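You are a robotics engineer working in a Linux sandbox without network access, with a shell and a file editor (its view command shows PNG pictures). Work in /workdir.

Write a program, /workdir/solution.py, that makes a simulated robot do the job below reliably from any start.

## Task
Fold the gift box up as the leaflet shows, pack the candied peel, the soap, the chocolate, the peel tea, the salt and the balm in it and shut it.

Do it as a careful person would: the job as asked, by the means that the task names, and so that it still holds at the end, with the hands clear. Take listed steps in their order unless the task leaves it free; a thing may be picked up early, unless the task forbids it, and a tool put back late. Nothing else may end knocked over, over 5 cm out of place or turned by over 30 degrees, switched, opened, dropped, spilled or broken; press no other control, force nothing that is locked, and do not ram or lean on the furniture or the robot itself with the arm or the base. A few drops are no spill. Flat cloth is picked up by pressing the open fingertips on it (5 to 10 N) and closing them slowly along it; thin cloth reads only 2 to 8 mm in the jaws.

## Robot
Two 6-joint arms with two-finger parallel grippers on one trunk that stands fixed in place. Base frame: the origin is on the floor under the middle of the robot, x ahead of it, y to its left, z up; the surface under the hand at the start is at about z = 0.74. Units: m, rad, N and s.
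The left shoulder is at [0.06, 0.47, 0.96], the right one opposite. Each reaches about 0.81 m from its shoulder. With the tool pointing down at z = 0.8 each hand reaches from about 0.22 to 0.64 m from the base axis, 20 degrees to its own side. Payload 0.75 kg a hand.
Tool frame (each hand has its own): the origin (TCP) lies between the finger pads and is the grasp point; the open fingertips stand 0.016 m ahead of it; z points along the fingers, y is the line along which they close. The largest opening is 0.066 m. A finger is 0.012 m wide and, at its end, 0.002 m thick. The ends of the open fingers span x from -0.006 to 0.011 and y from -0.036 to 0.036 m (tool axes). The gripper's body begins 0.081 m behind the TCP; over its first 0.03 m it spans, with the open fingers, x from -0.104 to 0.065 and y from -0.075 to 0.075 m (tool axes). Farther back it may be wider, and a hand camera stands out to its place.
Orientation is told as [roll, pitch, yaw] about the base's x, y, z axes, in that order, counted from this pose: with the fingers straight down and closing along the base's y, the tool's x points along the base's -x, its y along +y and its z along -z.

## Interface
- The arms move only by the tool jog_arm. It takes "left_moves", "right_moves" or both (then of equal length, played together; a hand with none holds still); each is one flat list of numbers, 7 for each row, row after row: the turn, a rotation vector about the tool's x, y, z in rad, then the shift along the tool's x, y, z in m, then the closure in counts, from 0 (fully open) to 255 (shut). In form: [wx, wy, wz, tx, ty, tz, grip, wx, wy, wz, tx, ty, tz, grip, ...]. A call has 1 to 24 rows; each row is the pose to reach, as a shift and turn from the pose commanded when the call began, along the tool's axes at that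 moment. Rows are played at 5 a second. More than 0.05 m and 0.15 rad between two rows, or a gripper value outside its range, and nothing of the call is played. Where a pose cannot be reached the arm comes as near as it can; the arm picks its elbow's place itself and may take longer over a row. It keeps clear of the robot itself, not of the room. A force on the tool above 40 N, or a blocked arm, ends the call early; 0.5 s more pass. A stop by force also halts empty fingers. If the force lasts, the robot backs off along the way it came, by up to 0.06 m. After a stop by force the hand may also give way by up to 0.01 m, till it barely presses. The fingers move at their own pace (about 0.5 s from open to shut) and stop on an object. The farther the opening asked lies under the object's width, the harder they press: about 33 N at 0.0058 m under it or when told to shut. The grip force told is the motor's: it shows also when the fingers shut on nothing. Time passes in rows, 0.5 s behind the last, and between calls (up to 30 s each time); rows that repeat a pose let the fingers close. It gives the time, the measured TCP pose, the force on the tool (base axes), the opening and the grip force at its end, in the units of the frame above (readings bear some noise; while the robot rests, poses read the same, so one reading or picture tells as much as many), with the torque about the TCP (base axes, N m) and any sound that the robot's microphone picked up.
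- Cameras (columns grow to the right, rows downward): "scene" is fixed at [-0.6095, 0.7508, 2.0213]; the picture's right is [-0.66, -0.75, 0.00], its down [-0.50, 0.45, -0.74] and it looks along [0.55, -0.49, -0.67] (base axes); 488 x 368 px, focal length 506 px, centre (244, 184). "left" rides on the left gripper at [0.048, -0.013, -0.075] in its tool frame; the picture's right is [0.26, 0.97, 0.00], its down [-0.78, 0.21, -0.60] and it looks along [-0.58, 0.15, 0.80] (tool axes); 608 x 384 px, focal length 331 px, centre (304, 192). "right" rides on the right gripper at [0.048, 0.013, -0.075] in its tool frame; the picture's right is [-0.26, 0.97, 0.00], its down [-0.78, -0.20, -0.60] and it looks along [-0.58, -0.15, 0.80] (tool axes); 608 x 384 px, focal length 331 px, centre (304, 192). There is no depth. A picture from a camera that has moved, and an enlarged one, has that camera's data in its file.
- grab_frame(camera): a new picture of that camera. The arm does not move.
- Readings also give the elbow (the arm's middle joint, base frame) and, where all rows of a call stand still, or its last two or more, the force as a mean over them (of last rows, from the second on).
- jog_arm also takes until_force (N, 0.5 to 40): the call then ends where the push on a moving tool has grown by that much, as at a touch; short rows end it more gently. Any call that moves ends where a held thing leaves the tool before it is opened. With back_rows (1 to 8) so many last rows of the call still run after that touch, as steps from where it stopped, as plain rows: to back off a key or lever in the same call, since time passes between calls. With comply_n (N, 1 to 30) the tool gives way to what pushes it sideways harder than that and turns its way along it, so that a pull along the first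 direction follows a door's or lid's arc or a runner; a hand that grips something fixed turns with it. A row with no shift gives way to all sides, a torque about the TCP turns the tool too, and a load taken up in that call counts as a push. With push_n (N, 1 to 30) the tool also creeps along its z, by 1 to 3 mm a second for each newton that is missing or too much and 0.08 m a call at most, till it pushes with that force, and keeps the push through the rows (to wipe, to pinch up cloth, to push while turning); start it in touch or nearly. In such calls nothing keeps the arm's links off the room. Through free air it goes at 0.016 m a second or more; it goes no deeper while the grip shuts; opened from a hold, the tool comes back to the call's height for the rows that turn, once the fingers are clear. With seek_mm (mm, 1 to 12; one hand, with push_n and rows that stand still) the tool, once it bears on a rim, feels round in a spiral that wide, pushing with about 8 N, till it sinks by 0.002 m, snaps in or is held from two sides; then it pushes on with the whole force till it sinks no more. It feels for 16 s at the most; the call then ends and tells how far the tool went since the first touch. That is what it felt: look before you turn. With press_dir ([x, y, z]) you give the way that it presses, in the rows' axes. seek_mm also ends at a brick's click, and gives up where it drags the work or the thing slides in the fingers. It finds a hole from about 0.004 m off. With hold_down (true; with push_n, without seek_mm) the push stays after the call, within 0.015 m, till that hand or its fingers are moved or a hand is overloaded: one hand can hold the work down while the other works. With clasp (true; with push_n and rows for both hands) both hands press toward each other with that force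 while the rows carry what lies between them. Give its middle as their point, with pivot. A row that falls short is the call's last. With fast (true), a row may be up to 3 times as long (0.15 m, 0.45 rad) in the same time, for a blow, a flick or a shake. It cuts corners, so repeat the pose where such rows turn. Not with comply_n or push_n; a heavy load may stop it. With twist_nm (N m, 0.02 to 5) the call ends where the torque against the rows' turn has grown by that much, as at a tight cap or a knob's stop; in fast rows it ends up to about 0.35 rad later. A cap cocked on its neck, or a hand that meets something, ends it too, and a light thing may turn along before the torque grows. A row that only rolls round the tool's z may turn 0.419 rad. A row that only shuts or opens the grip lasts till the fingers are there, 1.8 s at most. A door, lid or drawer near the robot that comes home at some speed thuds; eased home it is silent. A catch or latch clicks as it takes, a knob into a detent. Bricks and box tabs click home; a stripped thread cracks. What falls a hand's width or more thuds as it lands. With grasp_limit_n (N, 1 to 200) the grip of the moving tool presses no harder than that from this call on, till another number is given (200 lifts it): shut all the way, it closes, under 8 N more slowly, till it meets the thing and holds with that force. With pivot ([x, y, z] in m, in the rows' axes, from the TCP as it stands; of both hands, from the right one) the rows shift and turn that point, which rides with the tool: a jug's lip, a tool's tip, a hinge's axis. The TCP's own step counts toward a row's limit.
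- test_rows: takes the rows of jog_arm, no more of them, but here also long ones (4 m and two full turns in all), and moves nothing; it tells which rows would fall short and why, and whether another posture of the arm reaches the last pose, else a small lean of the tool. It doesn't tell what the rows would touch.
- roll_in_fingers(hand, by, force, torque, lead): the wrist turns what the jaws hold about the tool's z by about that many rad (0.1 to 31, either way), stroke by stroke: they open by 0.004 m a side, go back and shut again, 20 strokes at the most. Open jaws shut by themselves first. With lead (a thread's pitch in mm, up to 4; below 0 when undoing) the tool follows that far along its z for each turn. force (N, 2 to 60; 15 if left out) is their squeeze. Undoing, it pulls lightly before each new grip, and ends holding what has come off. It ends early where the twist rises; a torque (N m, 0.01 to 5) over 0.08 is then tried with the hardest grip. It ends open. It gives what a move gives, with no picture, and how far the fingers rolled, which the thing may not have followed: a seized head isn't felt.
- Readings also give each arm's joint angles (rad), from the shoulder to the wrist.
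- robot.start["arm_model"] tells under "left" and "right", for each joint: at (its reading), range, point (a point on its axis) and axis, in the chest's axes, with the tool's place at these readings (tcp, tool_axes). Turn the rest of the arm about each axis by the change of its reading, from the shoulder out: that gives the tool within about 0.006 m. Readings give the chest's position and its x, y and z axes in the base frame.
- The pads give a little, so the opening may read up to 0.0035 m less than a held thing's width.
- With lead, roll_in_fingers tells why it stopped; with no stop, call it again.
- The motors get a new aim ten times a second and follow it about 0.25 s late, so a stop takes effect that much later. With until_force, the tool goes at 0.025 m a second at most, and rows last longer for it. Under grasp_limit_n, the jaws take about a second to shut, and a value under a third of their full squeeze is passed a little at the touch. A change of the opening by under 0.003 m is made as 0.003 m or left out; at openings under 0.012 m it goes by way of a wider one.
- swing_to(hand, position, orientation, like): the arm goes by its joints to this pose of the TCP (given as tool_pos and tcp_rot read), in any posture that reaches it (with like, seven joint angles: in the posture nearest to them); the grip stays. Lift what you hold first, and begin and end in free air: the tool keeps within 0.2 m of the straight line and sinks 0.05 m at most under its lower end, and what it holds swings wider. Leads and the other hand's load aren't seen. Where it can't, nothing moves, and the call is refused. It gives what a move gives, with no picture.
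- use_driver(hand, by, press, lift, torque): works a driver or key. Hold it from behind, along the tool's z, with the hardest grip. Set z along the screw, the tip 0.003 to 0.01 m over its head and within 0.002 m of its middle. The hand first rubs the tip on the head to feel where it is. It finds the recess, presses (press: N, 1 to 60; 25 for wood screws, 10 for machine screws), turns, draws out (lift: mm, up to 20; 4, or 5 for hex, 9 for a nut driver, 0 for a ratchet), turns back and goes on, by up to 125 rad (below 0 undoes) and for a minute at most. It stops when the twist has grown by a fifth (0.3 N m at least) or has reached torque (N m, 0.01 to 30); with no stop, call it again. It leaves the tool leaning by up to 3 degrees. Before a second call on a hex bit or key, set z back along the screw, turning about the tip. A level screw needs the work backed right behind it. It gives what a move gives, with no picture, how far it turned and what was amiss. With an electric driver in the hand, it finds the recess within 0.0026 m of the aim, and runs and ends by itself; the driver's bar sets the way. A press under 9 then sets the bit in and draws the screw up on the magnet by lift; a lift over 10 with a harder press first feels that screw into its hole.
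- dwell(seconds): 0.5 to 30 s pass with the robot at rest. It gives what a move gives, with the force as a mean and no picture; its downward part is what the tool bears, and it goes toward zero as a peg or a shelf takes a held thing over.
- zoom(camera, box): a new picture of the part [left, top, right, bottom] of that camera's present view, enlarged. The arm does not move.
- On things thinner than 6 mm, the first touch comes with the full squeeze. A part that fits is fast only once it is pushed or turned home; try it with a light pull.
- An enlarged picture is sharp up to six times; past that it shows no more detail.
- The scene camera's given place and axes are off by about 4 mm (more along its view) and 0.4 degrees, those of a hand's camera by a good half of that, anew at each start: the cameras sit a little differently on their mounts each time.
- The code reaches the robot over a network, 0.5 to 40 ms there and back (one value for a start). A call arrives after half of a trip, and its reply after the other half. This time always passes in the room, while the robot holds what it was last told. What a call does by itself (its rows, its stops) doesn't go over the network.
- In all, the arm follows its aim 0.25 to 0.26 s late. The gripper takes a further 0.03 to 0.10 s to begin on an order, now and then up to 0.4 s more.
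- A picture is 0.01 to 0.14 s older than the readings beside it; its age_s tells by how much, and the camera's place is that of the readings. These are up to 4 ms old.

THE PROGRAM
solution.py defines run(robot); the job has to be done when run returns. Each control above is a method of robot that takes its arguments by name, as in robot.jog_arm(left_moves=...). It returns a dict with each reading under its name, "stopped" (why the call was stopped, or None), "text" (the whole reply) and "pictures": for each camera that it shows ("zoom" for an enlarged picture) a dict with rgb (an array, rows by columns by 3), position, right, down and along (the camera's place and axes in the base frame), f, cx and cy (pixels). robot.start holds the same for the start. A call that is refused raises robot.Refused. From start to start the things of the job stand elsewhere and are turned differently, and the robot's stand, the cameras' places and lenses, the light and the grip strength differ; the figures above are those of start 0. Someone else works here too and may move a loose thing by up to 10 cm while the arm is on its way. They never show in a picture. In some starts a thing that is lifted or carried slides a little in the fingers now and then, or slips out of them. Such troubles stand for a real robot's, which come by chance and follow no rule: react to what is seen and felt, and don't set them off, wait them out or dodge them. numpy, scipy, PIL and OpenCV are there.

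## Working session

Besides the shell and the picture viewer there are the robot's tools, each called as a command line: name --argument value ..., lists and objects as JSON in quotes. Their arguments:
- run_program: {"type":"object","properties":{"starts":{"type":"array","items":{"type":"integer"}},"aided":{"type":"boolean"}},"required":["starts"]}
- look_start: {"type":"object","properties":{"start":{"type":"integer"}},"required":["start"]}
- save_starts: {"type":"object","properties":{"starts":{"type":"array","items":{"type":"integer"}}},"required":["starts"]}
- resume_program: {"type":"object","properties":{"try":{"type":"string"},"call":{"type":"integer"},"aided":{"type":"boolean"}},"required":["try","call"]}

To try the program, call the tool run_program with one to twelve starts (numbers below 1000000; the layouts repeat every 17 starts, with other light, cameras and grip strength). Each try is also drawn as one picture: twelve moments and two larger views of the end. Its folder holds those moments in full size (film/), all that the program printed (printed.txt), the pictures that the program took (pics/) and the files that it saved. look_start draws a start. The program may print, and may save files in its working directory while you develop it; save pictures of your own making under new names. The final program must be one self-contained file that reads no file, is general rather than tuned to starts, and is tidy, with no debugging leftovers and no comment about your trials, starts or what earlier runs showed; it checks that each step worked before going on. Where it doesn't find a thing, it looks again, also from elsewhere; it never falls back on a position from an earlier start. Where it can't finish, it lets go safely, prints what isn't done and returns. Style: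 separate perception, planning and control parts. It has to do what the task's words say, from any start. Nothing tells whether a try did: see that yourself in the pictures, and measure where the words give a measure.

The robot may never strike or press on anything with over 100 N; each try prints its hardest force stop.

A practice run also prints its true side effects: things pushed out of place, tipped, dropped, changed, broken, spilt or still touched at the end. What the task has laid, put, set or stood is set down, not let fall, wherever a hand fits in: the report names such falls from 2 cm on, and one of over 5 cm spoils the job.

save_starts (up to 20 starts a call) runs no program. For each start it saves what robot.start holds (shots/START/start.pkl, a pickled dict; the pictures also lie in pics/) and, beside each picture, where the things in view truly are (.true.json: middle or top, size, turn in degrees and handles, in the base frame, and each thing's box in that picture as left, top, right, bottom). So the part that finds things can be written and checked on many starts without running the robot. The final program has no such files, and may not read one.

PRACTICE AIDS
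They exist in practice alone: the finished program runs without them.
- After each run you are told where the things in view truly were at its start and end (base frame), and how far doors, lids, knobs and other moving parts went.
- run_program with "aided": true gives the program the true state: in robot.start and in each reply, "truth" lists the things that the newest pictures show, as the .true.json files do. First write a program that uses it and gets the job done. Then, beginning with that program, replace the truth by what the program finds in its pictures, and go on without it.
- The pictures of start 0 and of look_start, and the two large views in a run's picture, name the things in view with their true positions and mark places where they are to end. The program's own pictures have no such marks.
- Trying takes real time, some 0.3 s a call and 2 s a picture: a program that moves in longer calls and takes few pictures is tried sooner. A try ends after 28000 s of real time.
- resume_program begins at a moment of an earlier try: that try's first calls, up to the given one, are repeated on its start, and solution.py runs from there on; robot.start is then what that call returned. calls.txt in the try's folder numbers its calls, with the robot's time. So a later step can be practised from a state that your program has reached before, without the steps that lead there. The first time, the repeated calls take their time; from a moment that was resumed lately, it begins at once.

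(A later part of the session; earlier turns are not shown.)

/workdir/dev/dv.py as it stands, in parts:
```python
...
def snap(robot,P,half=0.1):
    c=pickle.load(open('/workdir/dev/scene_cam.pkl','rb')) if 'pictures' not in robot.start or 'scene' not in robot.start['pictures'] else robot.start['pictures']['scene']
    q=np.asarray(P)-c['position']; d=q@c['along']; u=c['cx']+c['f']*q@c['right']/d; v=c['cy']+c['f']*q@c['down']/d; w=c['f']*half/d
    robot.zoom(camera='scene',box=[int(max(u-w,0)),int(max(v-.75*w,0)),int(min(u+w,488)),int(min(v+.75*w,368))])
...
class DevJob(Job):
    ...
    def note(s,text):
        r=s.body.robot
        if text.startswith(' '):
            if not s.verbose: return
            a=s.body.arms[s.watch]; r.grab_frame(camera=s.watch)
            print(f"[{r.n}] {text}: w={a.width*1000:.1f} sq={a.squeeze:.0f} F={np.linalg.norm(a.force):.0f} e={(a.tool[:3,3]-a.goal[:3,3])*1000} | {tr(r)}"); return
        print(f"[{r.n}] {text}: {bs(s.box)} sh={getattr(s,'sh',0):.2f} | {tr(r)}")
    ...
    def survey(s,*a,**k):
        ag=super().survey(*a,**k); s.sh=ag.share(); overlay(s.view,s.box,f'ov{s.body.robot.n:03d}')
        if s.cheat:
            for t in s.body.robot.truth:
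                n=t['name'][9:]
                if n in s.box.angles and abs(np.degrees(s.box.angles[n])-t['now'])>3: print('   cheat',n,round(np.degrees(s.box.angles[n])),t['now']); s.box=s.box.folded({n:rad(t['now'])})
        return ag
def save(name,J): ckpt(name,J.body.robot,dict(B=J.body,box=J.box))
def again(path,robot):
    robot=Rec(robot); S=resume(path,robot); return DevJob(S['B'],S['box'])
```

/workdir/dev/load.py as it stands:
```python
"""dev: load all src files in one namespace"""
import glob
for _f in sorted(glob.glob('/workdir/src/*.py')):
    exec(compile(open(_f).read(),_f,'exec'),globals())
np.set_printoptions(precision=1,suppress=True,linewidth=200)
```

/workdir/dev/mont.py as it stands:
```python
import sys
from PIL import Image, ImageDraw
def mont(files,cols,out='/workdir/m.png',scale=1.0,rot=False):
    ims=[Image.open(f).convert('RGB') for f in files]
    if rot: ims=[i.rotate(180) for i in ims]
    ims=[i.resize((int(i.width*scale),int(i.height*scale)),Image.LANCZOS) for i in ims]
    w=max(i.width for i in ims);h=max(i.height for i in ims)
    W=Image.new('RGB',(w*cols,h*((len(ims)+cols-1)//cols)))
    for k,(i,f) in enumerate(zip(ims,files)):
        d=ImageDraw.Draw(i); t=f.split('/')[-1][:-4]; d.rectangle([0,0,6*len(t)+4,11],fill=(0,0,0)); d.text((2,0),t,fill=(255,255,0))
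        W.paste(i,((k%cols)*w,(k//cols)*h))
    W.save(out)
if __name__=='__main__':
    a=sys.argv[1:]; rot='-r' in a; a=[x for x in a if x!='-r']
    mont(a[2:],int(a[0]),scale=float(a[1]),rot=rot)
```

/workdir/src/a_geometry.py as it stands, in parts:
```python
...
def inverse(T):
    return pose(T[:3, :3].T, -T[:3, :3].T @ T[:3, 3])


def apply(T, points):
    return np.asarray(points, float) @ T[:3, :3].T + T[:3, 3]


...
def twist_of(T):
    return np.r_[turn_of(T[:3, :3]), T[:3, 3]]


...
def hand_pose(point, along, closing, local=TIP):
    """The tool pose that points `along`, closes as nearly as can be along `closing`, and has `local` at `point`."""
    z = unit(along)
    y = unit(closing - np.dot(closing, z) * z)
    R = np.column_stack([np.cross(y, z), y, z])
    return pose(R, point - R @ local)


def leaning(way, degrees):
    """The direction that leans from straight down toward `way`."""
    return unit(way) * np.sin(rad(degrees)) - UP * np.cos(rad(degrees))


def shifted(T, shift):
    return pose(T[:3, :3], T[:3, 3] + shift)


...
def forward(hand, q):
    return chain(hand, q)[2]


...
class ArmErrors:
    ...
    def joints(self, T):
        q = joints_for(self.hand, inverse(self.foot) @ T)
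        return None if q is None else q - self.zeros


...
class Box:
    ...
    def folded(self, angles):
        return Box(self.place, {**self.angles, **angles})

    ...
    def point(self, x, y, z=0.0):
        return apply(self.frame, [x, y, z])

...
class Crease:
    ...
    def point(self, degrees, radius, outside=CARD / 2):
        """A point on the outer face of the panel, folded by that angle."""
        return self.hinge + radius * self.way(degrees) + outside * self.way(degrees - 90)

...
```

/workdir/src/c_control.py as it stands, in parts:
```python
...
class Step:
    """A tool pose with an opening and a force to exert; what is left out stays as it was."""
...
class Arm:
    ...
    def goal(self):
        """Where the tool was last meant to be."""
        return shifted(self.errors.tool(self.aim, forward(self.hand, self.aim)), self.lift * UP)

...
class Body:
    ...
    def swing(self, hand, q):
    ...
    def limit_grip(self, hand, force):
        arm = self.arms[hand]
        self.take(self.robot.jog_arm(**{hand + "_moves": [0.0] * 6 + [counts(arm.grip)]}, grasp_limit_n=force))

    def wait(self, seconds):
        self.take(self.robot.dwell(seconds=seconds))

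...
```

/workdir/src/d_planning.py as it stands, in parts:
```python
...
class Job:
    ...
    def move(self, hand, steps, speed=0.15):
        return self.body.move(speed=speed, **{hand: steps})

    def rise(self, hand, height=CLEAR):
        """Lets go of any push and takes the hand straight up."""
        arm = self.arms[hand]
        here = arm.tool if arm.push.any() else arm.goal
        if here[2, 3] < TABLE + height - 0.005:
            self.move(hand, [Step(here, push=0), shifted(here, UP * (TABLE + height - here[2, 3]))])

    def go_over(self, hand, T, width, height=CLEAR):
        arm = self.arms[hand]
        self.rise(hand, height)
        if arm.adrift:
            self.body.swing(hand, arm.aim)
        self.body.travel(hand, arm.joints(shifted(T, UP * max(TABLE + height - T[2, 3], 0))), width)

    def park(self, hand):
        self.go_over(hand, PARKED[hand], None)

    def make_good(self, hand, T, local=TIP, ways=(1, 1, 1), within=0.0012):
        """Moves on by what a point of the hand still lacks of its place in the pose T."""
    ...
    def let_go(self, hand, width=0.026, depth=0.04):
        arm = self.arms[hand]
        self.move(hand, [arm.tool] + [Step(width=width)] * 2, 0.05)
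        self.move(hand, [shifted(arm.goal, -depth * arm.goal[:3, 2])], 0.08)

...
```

resume_program --try "042_start11" --call 662 --aided true

```text
start 11: the program ran to its end; ended at 986 s after 12 calls; force stops 0; side effects: gift box front is still touched; gift box inner is still touched; picture: runs/043_start11/film.png
truly, at the start (base frame, m): gift box middle [0.399, 0.06, 0.741], turned 14.0 degrees; candied peel middle [0.353, -0.23, 0.749], turned -71.0 degrees; gift box inside top [0.398, 0.061, 0.743], turned 14.0 degrees; soap middle [0.479, -0.242, 0.749], turned -123.0 degrees; chocolate middle [0.572, -0.156, 0.748], turned -77.0 degrees; peel tea middle [0.299, -0.372, 0.749], turned -97.0 degrees; salt middle [0.419, -0.365, 0.749], turned -114.0 degrees; balm middle [0.607, -0.331, 0.748], turned -76.0 degrees; gift box left side middle [0.278, 0.029, 0.741], turned to 0.0 degrees (shut 90.0, open 0.0); gift box left front ear middle [0.305, -0.075, 0.741], turned to -0.0 degrees (shut 90.0, open 0.0); gift box left back ear middle [0.252, 0.133, 0.741], turned to 0.0 degrees (shut 90.0, open 0.0); gift box front wall middle [0.426, -0.046, 0.741], turned to -0.0 degrees (shut 90.0, open 0.0); gift box wall top middle [0.433, -0.076, 0.741], turned to -0.0 degrees (shut 90.0, open 0.0); gift box back wall middle [0.372, 0.166, 0.741], turned to -0.0 degrees (shut 90.0, open 0.0); gift box inner wall middle [0.441, -0.106, 0.741], turned to -0.0 degrees (shut 90.0, open 0.0); gift box left lid wing middle [0.236, 0.242, 0.741], turned to 0.0 degrees (shut 90.0, open 0.0)
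truly, at the end (base frame, m): gift box middle [0.413, 0.04, 0.742], turned 4.0 degrees; candied peel middle [0.353, -0.23, 0.749], turned -71.0 degrees; gift box inside top [0.413, 0.042, 0.743], turned 4.0 degrees; soap middle [0.479, -0.242, 0.749], turned -123.0 degrees; chocolate middle [0.572, -0.156, 0.748], turned -77.0 degrees; peel tea middle [0.299, -0.372, 0.749], turned -97.0 degrees; salt middle [0.419, -0.365, 0.749], turned -114.0 degrees; balm middle [0.607, -0.331, 0.748], turned -76.0 degrees; gift box inner wall middle [0.419, -0.032, 0.774], turned to 120.8 degrees (shut 90.0, open 0.0); gift box front wall middle [0.419, -0.041, 0.769], turned to 90.4 degrees (shut 90.0, open 0.0); gift box wall top middle [0.419, -0.038, 0.799], turned to 51.5 degrees (shut 90.0, open 0.0); gift box right front ear middle [0.487, -0.033, 0.77], turned to 89.9 degrees (shut 90.0, open 0.0); gift box left back ear middle [0.338, 0.12, 0.77], turned to 75.6 degrees (shut 90.0, open 0.0); gift box back wall middle [0.405, 0.149, 0.742], turned to 0.0 degrees (shut 90.0, open 0.0); gift box right side middle [0.511, 0.047, 0.769], turned to 87.6 degrees (shut 90.0, open 0.0); gift box right back ear middle [0.476, 0.131, 0.77], turned to 75.1 degrees (shut 90.0, open 0.0)
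truly, parts that move: gift box left side turns from 90 (shut) to 0 (open) degrees: 0 at the start, 0 to 0 on the way, 0 at the end; gift box left front ear turns from 90 (shut) to 0 (open) degrees: -0 at the start, -0 to -0 on the way, -0 at the end; gift box left back ear turns from 90 (shut) to 0 (open) degrees: 0 at the start, 0 to 75.6 on the way, 75.6 at the end; gift box front wall turns from 90 (shut) to 0 (open) degrees: -0 at the start, -0 to 90.5 on the way, 90.4 at the end; gift box wall top turns from 90 (shut) to 0 (open) degrees: -0 at the start, -0 to 60 on the way, 51.5 at the end; gift box back wall turns from 90 (shut) to 0 (open) degrees: -0 at the start, -0 to -0 on the way, 0 at the end; gift box inner wall turns from 90 (shut) to 0 (open) degrees: -0 at the start, -0 to 120.8 on the way, 120.8 at the end; gift box left lid wing turns from 90 (shut) to 0 (open) degrees: 0 at the start, 0 to 0 on the way, 0 at the end
R [  3.4 -75.5  24.4] 0.0141 [-1. -0. -0.]
-0.06 (1, 0, 0) 17 (1, 0, 0) x=[-0.  1.  0.] [ 1.1  0.9  0.9 -0.3  1.2 -0.4] left hand would fall short: row 1 (row 1: the arm would meet the other arm; short by 0.104 m and 1.134 rad; another posture of the arm reaches the last pose)
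-0.06 (1, -1, 0) 35 (1, 1, 0) x=[-0.6  0.6 -0.6] [ 1.1  0.7  1.5 -0.5  0.4  0.7] left hand would fall short: row 1 (row 1: the arm would meet the other arm; short by 0.037 m and 0.244 rad; no clear posture reaches the last pose from here; it does with the tool turned by [0.035, 0.244, -0.105] rad about the base axes)
-0.06 (1, -1, 0) 35 (-1, 1, 0) x=[-0.7 -0.7  0. ] [ 1.1  0.7  1.5 -0.5  0.4  2.3] every row is in reach
-0.06 (0, -1, 0) 35 (0, 1, 0) x=[-1.  0. -0.] [0.9 0.7 1.4 0.7 0.6 0.4] left hand would fall short: row 1 (row 1: the arm would meet the other arm; short by 0.005 m and 0.0 rad; no clear posture reaches the last pose from here; it does with the tool turned by [-0.262, 0.017, -0.017] rad about the base axes)
-0.06 (0, -1, 0) 35 (0, -1, 0) x=[1. 0. 0.] [ 0.9  0.7  1.5  0.7  0.6 -2.8] every row is in reach
-0.06 (0, -1, 0) 45 (1, 0, 0) x=[ 0.   0.7 -0.7] [ 0.9  0.7  1.6  1.1  0.5 -1.7] every row is in reach
-0.085 (1, 0, 0) 17 (1, 0, 0) x=[-0.  1.  0.] [ 1.2  0.9  1.  -0.3  1.2 -0.3] left hand would fall short: row 1 (row 1: the arm would meet the other arm; short by 0.109 m and 1.134 rad; another posture of the arm reaches the last pose)
-0.085 (1, -1, 0) 35 (1, 1, 0) x=[-0.6  0.6 -0.6] [ 1.2  0.7  1.6 -0.6  0.4  0.8] left hand would fall short: row 1 (row 1: the arm would meet the other arm; short by 0.029 m and 0.175 rad; another posture of the arm reaches the last pose)
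-0.085 (1, -1, 0) 35 (-1, 1, 0) x=[-0.7 -0.7  0. ] [ 1.2  0.7  1.6 -0.6  0.4  2.4] every row is in reach
-0.085 (0, -1, 0) 35 (0, 1, 0) x=[-1.  0. -0.] [1.  0.7 1.5 0.7 0.5 0.4] left hand would fall short: row 1 (row 1: the arm would meet the other arm; short by 0.01 m and 0.0 rad; no clear posture reaches the last pose from here; it does with the tool turned by [-0.262, 0.017, -0.017] rad about the base axes)
-0.085 (0, -1, 0) 35 (0, -1, 0) x=[1. 0. 0.] [ 1.   0.7  1.5  0.7  0.5 -2.8] every row is in reach
-0.085 (0, -1, 0) 45 (1, 0, 0) x=[ 0.   0.7 -0.7] [ 0.9  0.7  1.6  1.2  0.5 -1.7] every row is in reach
```

```bash
cd /workdir
cat > solution.py <<'EOF'
import sys; sys.path.insert(0,'/workdir/dev')
from dv import *
def probe(J,hand,T,label):
    a=J.arms[hand]
    try: q=a.joints(T)
    except Failed: print(label,'unreachable'); return False
    order=forward(hand,q)
    r=J.body.robot.test_rows(**{hand+'_moves':[float(v) for v in (*twist_of(inverse(a.ordered)@order),255)]})
    print(label,np.round(q,2),r['text'][:130].replace('\n',' | '))
    return 'every row' in r['text']
def run(robot):
    J=again('042_start11/shifted',robot); J.watch='left'; J.cheat=True
    L,R=J.arms['left'],J.arms['right']; B=J.body
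    J.box=Box((0.4135,0.038,rad(4)),J.box.angles)
    loc=lambda a: apply(inverse(J.box.frame),apply(a.tool,TIP))*1000
    y=(loc(R)[1]+14.1/2)/1000
    print('R', loc(R), R.width)
    pt=J.box.point(-0.08,-0.076,0.0595)
    for lean in (28,32,36,40):
        T=hand_pose(pt,leaning(J.box.way(0,-1),lean),J.box.way(1,0))
        if probe(J,'left',T,lean): break
    J.go_over('left',shifted(T,vec(0,0.05,0.03)),0,0.12)
    J.move('left',[shifted(T,0.012*UP)]); J.make_good('left',shifted(T,0.012*UP))
    J.note('  hover'); snap(B.robot,pt,0.1)
    for f in (0,6,12,18,24):
        J.move('left',[Step(shifted(L.goal,UP*(T[2,3]-L.goal[2,3])),push=-f*UP)]*3,0.02)
        B.wait(2)
        J.note(f'  push {f}'); print('L', loc(L))
    B.wait(8); J.note('  waited'); snap(B.robot,pt,0.1)
    save('pressed',J)
EOF
```

```text
(no output)
```

resume_program --try "042_start11" --call 662 --aided true

```text
start 11: the program ran to its end; ended at 1022 s after 31 calls; force stops 0; side effects: gift box front is still touched; gift box inner is still touched; gift box left side is still touched; picture: runs/044_start11/film.png
truly, at the start (base frame, m): gift box middle [0.399, 0.06, 0.741], turned 14.0 degrees; candied peel middle [0.353, -0.23, 0.749], turned -71.0 degrees; gift box inside top [0.398, 0.061, 0.743], turned 14.0 degrees; soap middle [0.479, -0.242, 0.749], turned -123.0 degrees; chocolate middle [0.572, -0.156, 0.748], turned -77.0 degrees; peel tea middle [0.299, -0.372, 0.749], turned -97.0 degrees; salt middle [0.419, -0.365, 0.749], turned -114.0 degrees; balm middle [0.607, -0.331, 0.748], turned -76.0 degrees; gift box left side middle [0.278, 0.029, 0.741], turned to 0.0 degrees (shut 90.0, open 0.0); gift box left front ear middle [0.305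, -0.075, 0.741], turned to -0.0 degrees (shut 90.0, open 0.0); gift box left back ear middle [0.252, 0.133, 0.741], turned to 0.0 degrees (shut 90.0, open 0.0); gift box front wall middle [0.426, -0.046, 0.741], turned to -0.0 degrees (shut 90.0, open 0.0); gift box wall top middle [0.433, -0.076, 0.741], turned to -0.0 degrees (shut 90.0, open 0.0); gift box back wall middle [0.372, 0.166, 0.741], turned to -0.0 degrees (shut 90.0, open 0.0); gift box inner wall middle [0.441, -0.106, 0.741], turned to -0.0 degrees (shut 90.0, open 0.0); gift box left lid wing middle [0.236, 0.242, 0.741], turned to 0.0 degrees (shut 90.0, open 0.0)
truly, at the end (base frame, m): gift box middle [0.419, 0.041, 0.742], turned 2.0 degrees; candied peel middle [0.353, -0.23, 0.749], turned -71.0 degrees; gift box inside top [0.419, 0.043, 0.743], turned 2.0 degrees; soap middle [0.479, -0.242, 0.749], turned -123.0 degrees; chocolate middle [0.572, -0.156, 0.748], turned -77.0 degrees; peel tea middle [0.299, -0.372, 0.749], turned -97.0 degrees; salt middle [0.419, -0.365, 0.749], turned -114.0 degrees; balm middle [0.607, -0.331, 0.748], turned -76.0 degrees; gift box inner wall middle [0.421, -0.031, 0.774], turned to 120.1 degrees (shut 90.0, open 0.0); gift box front wall middle [0.421, -0.04, 0.769], turned to 90.3 degrees (shut 90.0, open 0.0); gift box wall top middle [0.421, -0.037, 0.799], turned to 52.5 degrees (shut 90.0, open 0.0); gift box left side middle [0.321, 0.038, 0.769], turned to 87.6 degrees (shut 90.0, open 0.0); gift box left front ear middle [0.353, -0.04, 0.77], turned to 89.9 degrees (shut 90.0, open 0.0); gift box right side middle [0.516, 0.045, 0.77], turned to 87.7 degrees (shut 90.0, open 0.0); gift box right back ear middle [0.485, 0.129, 0.77], turned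 to 75.1 degrees (shut 90.0, open 0.0); gift box back wall middle [0.415, 0.15, 0.742], turned to 0.0 degrees (shut 90.0, open 0.0)
truly, parts that move: gift box left side turns from 90 (shut) to 0 (open) degrees: 0 at the start, 0 to 87.7 on the way, 87.6 at the end; gift box left front ear turns from 90 (shut) to 0 (open) degrees: -0 at the start, -0 to 89.9 on the way, 89.9 at the end; gift box left back ear turns from 90 (shut) to 0 (open) degrees: 0 at the start, 0 to 75.6 on the way, 75.6 at the end; gift box front wall turns from 90 (shut) to 0 (open) degrees: -0 at the start, -0 to 90.4 on the way, 90.3 at the end; gift box wall top turns from 90 (shut) to 0 (open) degrees: -0 at the start, -0 to 52.5 on the way, 52.5 at the end; gift box back wall turns from 90 (shut) to 0 (open) degrees: -0 at the start, -0 to 0.2 on the way, 0 at the end; gift box inner wall turns from 90 (shut) to 0 (open) degrees: -0 at the start, -0 to 120.8 on the way, 120.1 at the end; gift box left lid wing turns from 90 (shut) to 0 (open) degrees: 0 at the start, 0 to 0 on the way, 0 at the end
R [  3.9 -75.5  24.4] 0.0141
28 [ 1.   0.7  1.4  0.4  0.6 -0.8] left hand would fall short: row 1 (row 1: the arm would meet the other arm; short by 0.074 m and 0.716 rad; another posture of the
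32 [ 1.   0.7  1.5  0.5  0.6 -0.9] left hand would fall short: row 1 (row 1: the arm would meet the other arm; short by 0.066 m and 0.628 rad; another posture of the
36 [ 1.   0.7  1.5  0.7  0.5 -1.1] every row is in reach
  STOP 668 stopped in row 2 (right hand): the arm was blocked; the commanded pose is now the measured one
[674]   hover: w=0.0 sq=19 F=6 e=[ 3.7 29.7 11.8] | box [0.419, 0.04, 0.742] y2 t0 RS=87.7 LS=87.7 RBE=75.1 LBE=75.6 LFE=89.9 FW=90.3 WT=52.5 IW=120.1
[678]   push 0: w=0.0 sq=18 F=4 e=[ 3.2 28.8 20. ] | box [0.419, 0.04, 0.742] y2 t0 RS=87.7 LS=87.7 RBE=75.1 LBE=75.6 LFE=89.9 FW=90.3 WT=52.5 IW=120.1
L [-76.5 -52.   79.5]
[681]   push 6: w=0.0 sq=19 F=4 e=[ 1.8 33.1  9.4] | box [0.419, 0.04, 0.742] y2 t0 RS=87.7 LS=87.7 RBE=75.1 LBE=75.6 LFE=89.9 FW=90.3 WT=52.5 IW=120.1
L [-77.6 -47.3  68.8]
[684]   push 12: w=0.0 sq=19 F=4 e=[-2.5 38.  -1.6] | box [0.419, 0.04, 0.742] y2 t0 RS=87.7 LS=87.7 RBE=75.1 LBE=75.6 LFE=89.9 FW=90.3 WT=52.5 IW=120.1
L [-81.8 -41.7  57.7]
[687]   push 18: w=0.0 sq=19 F=3 e=[ -5.9  41.9 -12.8] | box [0.419, 0.04, 0.742] y2 t0 RS=87.7 LS=87.7 RBE=75.1 LBE=75.6 LFE=89.9 FW=90.3 WT=52.5 IW=120.1
L [-85.2 -37.1  46.3]
[690]   push 24: w=0.0 sq=18 F=9 e=[ -5.5  44.2 -16.7] | box [0.419, 0.041, 0.742] y2 t0 RS=87.7 LS=87.6 RBE=75.1 LBE=75.6 LFE=89.9 FW=90.3 WT=52.5 IW=120.1
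L [-84.7 -34.8  42.4]
[692]   waited: w=0.0 sq=18 F=9 e=[ -5.5  44.3 -17.2] | box [0.419, 0.041, 0.742] y2 t0 RS=87.7 LS=87.6 RBE=75.1 LBE=75.6 LFE=89.9 FW=90.3 WT=52.5 IW=120.1
CKPT pressed 693
```

```bash
cd /workdir && cat > solution.py <<'EOF'
import sys; sys.path.insert(0,'/workdir/dev')
from dv import *
def run(robot):
    J=again('032_start11/sq',robot); J.watch='right'; J.cheat=True
    L,R=J.arms['left'],J.arms['right']; B=J.body
    J.box=Box((0.371,0.044,0.03),J.box.angles)
    loc=lambda a: apply(inverse(J.box.frame),apply(a.tool,TIP))*1000
    print('L',loc(L),L.push,'R',loc(R))
    B.limit_grip('right',5)
    J.move('right',[Step(R.tool,push=0)]+[Step(width=0.022)]*3)
    J.note('  opened')
    J.move('right',[shifted(R.goal,J.box.way(0.065,0))],0.03)
    J.move('right',[Step(width=0)]*6)
    J.note('  shifted'); print('R', loc(R), R.width)
    J.move('left',[Step(L.tool,push=0),shifted(L.tool,vec(0,0.02,0.06))]); B.swing('left',L.aim)
    J.watch='left'; J.note('  lifted')
    save('shifted',J)
    b=[t for t in B.robot.truth if t['name']=='gift box'][0]
    yaw=rad(b['yaw']); J.box=Box((b['centre'][0],b['centre'][1]-0.002,yaw),J.box.angles)
    print('R', loc(R), R.width)
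    pt=J.box.point(-0.078,-0.076,0.0595)
    T=hand_pose(pt,leaning(J.box.way(0,-1),30),J.box.way(1,0))
    J.go_over('left',shifted(T,vec(0,0.06,0.03)),0,0.11)
    J.move('left',[shifted(T,0.012*UP)]); J.make_good('left',shifted(T,0.012*UP))
    J.note('  hover'); print(B.reply['text'][:300]); snap(B.robot,pt,0.1)
    for f in (0,6,12,18,24):
        J.move('left',[Step(shifted(L.goal,UP*(T[2,3]-L.goal[2,3])),push=-f*UP)]*3,0.02)
        B.wait(2)
        J.note(f'  push {f}'); print('L', loc(L))
    B.wait(8); J.note('  waited'); snap(B.robot,pt,0.1)
    save('pressed',J)
EOF
```

```text
(no output)
```

resume_program --try "032_start11" --call 653 --aided true

```text
start 11: the program ran to its end; ended at 1023 s after 36 calls; force stops 0; side effects: gift box front is still touched; gift box roll is still touched; gift box inner is still touched; picture: runs/045_start11/film.png
truly, at the start (base frame, m): gift box middle [0.399, 0.06, 0.741], turned 14.0 degrees; candied peel middle [0.353, -0.23, 0.749], turned -71.0 degrees; gift box inside top [0.398, 0.061, 0.743], turned 14.0 degrees; soap middle [0.479, -0.242, 0.749], turned -123.0 degrees; chocolate middle [0.572, -0.156, 0.748], turned -77.0 degrees; peel tea middle [0.299, -0.372, 0.749], turned -97.0 degrees; salt middle [0.419, -0.365, 0.749], turned -114.0 degrees; balm middle [0.607, -0.331, 0.748], turned -76.0 degrees; gift box left side middle [0.278, 0.029, 0.741], turned to 0.0 degrees (shut 90.0, open 0.0); gift box left front ear middle [0.305, -0.075, 0.741], turned to -0.0 degrees (shut 90.0, open 0.0); gift box left back ear middle [0.252, 0.133, 0.741], turned to 0.0 degrees (shut 90.0, open 0.0); gift box front wall middle [0.426, -0.046, 0.741], turned to -0.0 degrees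 (shut 90.0, open 0.0); gift box wall top middle [0.433, -0.076, 0.741], turned to -0.0 degrees (shut 90.0, open 0.0); gift box back wall middle [0.372, 0.166, 0.741], turned to -0.0 degrees (shut 90.0, open 0.0); gift box inner wall middle [0.441, -0.106, 0.741], turned to -0.0 degrees (shut 90.0, open 0.0); gift box left lid wing middle [0.236, 0.242, 0.741], turned to 0.0 degrees (shut 90.0, open 0.0)
truly, at the end (base frame, m): gift box middle [0.383, 0.042, 0.742], turned 2.0 degrees; candied peel middle [0.353, -0.23, 0.749], turned -71.0 degrees; soap middle [0.479, -0.242, 0.749], turned -123.0 degrees; chocolate middle [0.572, -0.156, 0.748], turned -77.0 degrees; peel tea middle [0.299, -0.372, 0.749], turned -97.0 degrees; salt middle [0.419, -0.365, 0.749], turned -114.0 degrees; balm middle [0.607, -0.331, 0.748], turned -76.0 degrees; gift box left front ear middle [0.319, -0.039, 0.77], turned to 89.9 degrees (shut 90.0, open 0.0); gift box inner wall middle [0.386, -0.033, 0.771], turned to 100.7 degrees (shut 90.0, open 0.0); gift box front wall middle [0.387, -0.039, 0.769], turned to 90.3 degrees (shut 90.0, open 0.0); gift box wall top middle [0.386, -0.036, 0.797], turned to 79.6 degrees (shut 90.0, open 0.0); gift box left side middle [0.286, 0.038, 0.769], turned to 88.8 degrees (shut 90.0, open 0.0); gift box right side middle [0.48, 0.046, 0.769], turned to 88.8 degrees (shut 90.0, open 0.0); gift box left back ear middle [0.311, 0.125, 0.77], turned to 75.6 degrees (shut 90.0, open 0.0); gift box right back ear middle [0.448, 0.131, 0.77], turned to 75.1 degrees (shut 90.0, open 0.0); gift box back wall middle [0.379, 0.151, 0.742], turned to -0.0 degrees (shut 90.0, open 0.0)
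truly, parts that move: gift box left side turns from 90 (shut) to 0 (open) degrees: 0 at the start, 0 to 88.8 on the way, 88.8 at the end; gift box left front ear turns from 90 (shut) to 0 (open) degrees: -0 at the start, -0 to 90.1 on the way, 89.9 at the end; gift box left back ear turns from 90 (shut) to 0 (open) degrees: 0 at the start, 0 to 75.6 on the way, 75.6 at the end; gift box front wall turns from 90 (shut) to 0 (open) degrees: -0 at the start, -0 to 90.5 on the way, 90.3 at the end; gift box wall top turns from 90 (shut) to 0 (open) degrees: -0 at the start, -0 to 79.6 on the way, 79.6 at the end; gift box back wall turns from 90 (shut) to 0 (open) degrees: -0 at the start, -0 to -0 on the way, -0 at the end; gift box inner wall turns from 90 (shut) to 0 (open) degrees: -0 at the start, -0 to 120.1 on the way, 100.7 at the end; gift box left lid wing turns from 90 (shut) to 0 (open) degrees: 0 at the start, 0 to 0 on the way, 0 at the end
L [ 1.  39.9  2. ] [  0.   0. -16.] R [  4.6 -77.3  33.4]
[656]   opened: w=22.3 sq=1 F=9 e=[-0.6  1.9  0.6] | box [0.371, 0.047, 0.741] y2 t0 RS=87.7 RBE=75.1 LBE=75.6 RFE=89.5 FW=89.1 WT=51.3 IW=109.3
[659]   shifted: w=20.4 sq=4 F=16 e=[-9.8  6.8 -3.5] | box [0.373, 0.047, 0.741] y2 t0 RS=86.9 RBE=75.1 LBE=75.6 RFE=89.6 FW=89.5 WT=46.3 IW=113.3
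R [ 58.9 -70.4  28.6] 0.0204
[662]   lifted: w=0.0 sq=19 F=5 e=[-2.9  1.  -1.9] | box [0.383, 0.042, 0.741] y2 t0 RS=87.2 LS=87.2 RBE=75.1 LBE=75.6 FW=89.7 WT=48.1 IW=115.3
CKPT shifted 662
R [ 56.6 -73.7  27.6] 0.0185
[670]   hover: w=0.0 sq=19 F=4 e=[-1.  -1.6  1.6] | box [0.384, 0.041, 0.742] y2 t0 RS=87.3 LS=87.3 RBE=75.1 LBE=75.6 LFE=89.6 FW=89.8 WT=48.1 IW=116.4
clock: 994.7
left_tool_pos: [0.305, -0.0346, 0.8297]
left_tcp_rot: [0.04, -0.501, -1.616]
left_ft_force: [-2.2, 3.0, -1.0]
left_ft_torque: [0.04, -0.02, -0.1]
left_grip_width: 0.0
left_gripper_force: 19.3
left_joint angles: [1.038, 0.623, 0.0, 1.527, 0.426, 0.585, -0.878]
left_elbow: [0.1739, 0.2779
[674]   push 0: w=0.0 sq=19 F=5 e=[-0.1 -1.   0.6] | box [0.384, 0.041, 0.742] y2 t0 RS=87.3 LS=87.3 RBE=75.1 LBE=75.6 LFE=89.6 FW=89.8 WT=48.1 IW=116.4
L [-76.8 -77.5  60.2]
[677]   push 6: w=0.0 sq=19 F=10 e=[-0.2  0.1 -0.7] | box [0.384, 0.041, 0.742] y2 t0 RS=87.6 LS=87.6 RBE=75.1 LBE=75.6 LFE=89.6 FW=89.9 WT=52.6 IW=117.3
L [-76.9 -76.3  58.8]
[680]   push 12: w=0.0 sq=19 F=15 e=[-0.4  1.2 -1.2] | box [0.384, 0.042, 0.741] y2 t0 RS=87.9 LS=87.9 RBE=75.1 LBE=75.6 LFE=90.1 FW=90.3 WT=60.4 IW=115.6
L [-77.1 -75.2  58.3]
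[683]   push 18: w=0.0 sq=19 F=20 e=[-0.1  1.7 -2.2] | box [0.383, 0.042, 0.742] y2 t0 RS=88.3 LS=88.3 RBE=75.1 LBE=75.6 LFE=89.7 FW=90.1 WT=70.1 IW=109.9
L [-76.8 -74.6  57.2]
  SOUND 685 heard: click, click ['stopped', 'text', 'clock', 'chest position', 'chest axes', 'heard', 'truth', 'pictures']
[686]   push 24: w=0.0 sq=19 F=25 e=[-0.3  2.4 -3.2] | box [0.383, 0.042, 0.742] y2 t0 RS=88.8 LS=88.8 RBE=75.1 LBE=75.6 LFE=89.9 FW=90.3 WT=79.6 IW=100.8
L [-77.  -73.9  56.3]
[688]   waited: w=0.0 sq=19 F=23 e=[-0.3  2.4 -3.2] | box [0.383, 0.042, 0.742] y2 t0 RS=88.8 LS=88.8 RBE=75.1 LBE=75.6 LFE=89.9 FW=90.3 WT=79.6 IW=100.7
CKPT pressed 689
```

```bash
cd /workdir
cat > solution.py <<'EOF'
import sys; sys.path.insert(0,'/workdir/dev')
from dv import *
def run(robot):
    J=again('045_start11/pressed',robot); J.watch='left'; J.cheat=True
    L,R=J.arms['left'],J.arms['right']; B=J.body
    print(repr(B.reply.get('heard')))
    J.rise('left'); J.park('left'); J.note('  left off')
    J.watch='right'
    J.let_go('right',0.03); J.note('  right off'); B.wait(8); J.note('  waited')
    J.box=J.box.folded({'wall top':rad(82),'inner wall':rad(98)})
    J.survey('right',0,-0.03); J.note('latched'); snap(B.robot,J.box.point(0,0),0.16)
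    J.park('right')
    J.survey('left',0,0.05); J.note('latched')
    save('latched',J)
EOF
```

```text
(no output)
```

resume_program --try "045_start11" --call 689 --aided true

```text
start 11: the program ran to its end; ended at 1051 s after 18 calls; force stops 0; side effects: none; picture: runs/046_start11/film.png
truly, at the start (base frame, m): gift box middle [0.399, 0.06, 0.741], turned 14.0 degrees; candied peel middle [0.353, -0.23, 0.749], turned -71.0 degrees; gift box inside top [0.398, 0.061, 0.743], turned 14.0 degrees; soap middle [0.479, -0.242, 0.749], turned -123.0 degrees; chocolate middle [0.572, -0.156, 0.748], turned -77.0 degrees; peel tea middle [0.299, -0.372, 0.749], turned -97.0 degrees; salt middle [0.419, -0.365, 0.749], turned -114.0 degrees; balm middle [0.607, -0.331, 0.748], turned -76.0 degrees; gift box left side middle [0.278, 0.029, 0.741], turned to 0.0 degrees (shut 90.0, open 0.0); gift box left front ear middle [0.305, -0.075, 0.741], turned to -0.0 degrees (shut 90.0, open 0.0); gift box left back ear middle [0.252, 0.133, 0.741], turned to 0.0 degrees (shut 90.0, open 0.0); gift box front wall middle [0.426, -0.046, 0.741], turned to -0.0 degrees (shut 90.0, open 0.0); gift box wall top middle [0.433, -0.076, 0.741], turned to -0.0 degrees (shut 90.0, open 0.0); gift box back wall middle [0.372, 0.166, 0.741], turned to -0.0 degrees (shut 90.0, open 0.0); gift box inner wall middle [0.441, -0.106, 0.741], turned to -0.0 degrees (shut 90.0, open 0.0); gift box left lid wing middle [0.236, 0.242, 0.741], turned to 0.0 degrees (shut 90.0, open 0.0)
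truly, at the end (base frame, m): gift box middle [0.384, 0.043, 0.742], turned 2.0 degrees; candied peel middle [0.353, -0.23, 0.749], turned -71.0 degrees; gift box inside top [0.384, 0.045, 0.743], turned 2.0 degrees; soap middle [0.479, -0.242, 0.749], turned -123.0 degrees; chocolate middle [0.572, -0.156, 0.748], turned -77.0 degrees; peel tea middle [0.299, -0.372, 0.749], turned -97.0 degrees; salt middle [0.419, -0.365, 0.749], turned -114.0 degrees; balm middle [0.607, -0.331, 0.748], turned -76.0 degrees; gift box left back ear middle [0.312, 0.126, 0.77], turned to 75.6 degrees (shut 90.0, open 0.0); gift box back wall middle [0.38, 0.153, 0.741], turned to -0.0 degrees (shut 90.0, open 0.0); gift box right back ear middle [0.45, 0.132, 0.77], turned to 75.1 degrees (shut 90.0, open 0.0); gift box left side middle [0.287, 0.04, 0.769], turned to 88.8 degrees (shut 90.0, open 0.0); gift box lid middle [0.376, 0.256, 0.741], turned to 0.0 degrees (shut 90.0, open 0.0); gift box left lid wing middle [0.263, 0.256, 0.742], turned to 0.1 degrees (shut 90.0, open 0.0); gift box wall top middle [0.387, -0.035, 0.797], turned to 78.2 degrees (shut 90.0, open 0.0); gift box right side middle [0.481, 0.047, 0.769], turned to 88.8 degrees (shut 90.0, open 0.0)
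truly, parts that move: gift box left side turns from 90 (shut) to 0 (open) degrees: 0 at the start, 0 to 88.8 on the way, 88.8 at the end; gift box left front ear turns from 90 (shut) to 0 (open) degrees: -0 at the start, -0 to 89.9 on the way, 89.6 at the end; gift box left back ear turns from 90 (shut) to 0 (open) degrees: 0 at the start, 0 to 75.6 on the way, 75.6 at the end; gift box front wall turns from 90 (shut) to 0 (open) degrees: -0 at the start, -0 to 90.5 on the way, 89.6 at the end; gift box wall top turns from 90 (shut) to 0 (open) degrees: -0 at the start, -0 to 79.6 on the way, 78.2 at the end; gift box back wall turns from 90 (shut) to 0 (open) degrees: -0 at the start, -0 to -0 on the way, -0 at the end; gift box inner wall turns from 90 (shut) to 0 (open) degrees: -0 at the start, -0 to 120.1 on the way, 100.9 at the end; gift box left lid wing turns from 90 (shut) to 0 (open) degrees: 0 at the start, 0 to 0.1 on the way, 0.1 at the end
None
[692]   left off: w=0.0 sq=19 F=7 e=[1.3 0.8 0.1] | box [0.384, 0.043, 0.741] y2 t0 RS=88.8 LS=88.8 RBE=75.1 LFE=89.6 FW=89.7 WT=79.6 IW=100.8
[695]   right off: w=29.8 sq=0 F=5 e=[ 1.3 -1.7 -5.2] | box [0.384, 0.043, 0.742] y2 t0 RS=88.8 LS=88.8 RBE=75.1 LFE=89.6 FW=89.6 WT=78.2 IW=100.9
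[697]   waited: w=29.8 sq=0 F=4 e=[ 1.3 -1.7 -4.9] | box [0.384, 0.043, 0.742] y2 t0 RS=88.8 LS=88.8 RBE=75.1 LFE=89.6 FW=89.6 WT=78.2 IW=100.9
   cheat wall top 82 78.2
[702] latched: (383.5,40.5,2.0) RS=90 LS=89 RBE=76 LBE=75 RFE=90 LFE=90 FW=90 WT=78 IW=98 sh=0.97 | box [0.384, 0.043, 0.742] y2 t0 RS=88.8 LS=88.8 LBE=75.6 LFE=89.6 FW=89.6 WT=78.2 IW=100.9
[707] latched: (383.8,40.9,2.2) RS=90 LS=89 RBE=76 LBE=75 RFE=90 LFE=90 FW=91 WT=77 IW=98 sh=0.99 | box [0.384, 0.043, 0.742] y2 t0 RS=88.8 LS=88.8 RBE=75.1 LBE=75.6 WT=78.2
CKPT latched 707
```

```bash
cd /workdir; ls runs/046_start11/pics; python3 dev/mont.py 2 1 runs/046_start11/pics/*zoom.png runs/046_start11/ov*.png
```

```text
746_zoom.json
746_zoom.png
749_left.json
749_left.png
753_right.json
753_right.png
755_right.json
755_right.png
760_right.json
760_right.png
761_zoom.json
761_zoom.png
765_left.json
765_left.png
```

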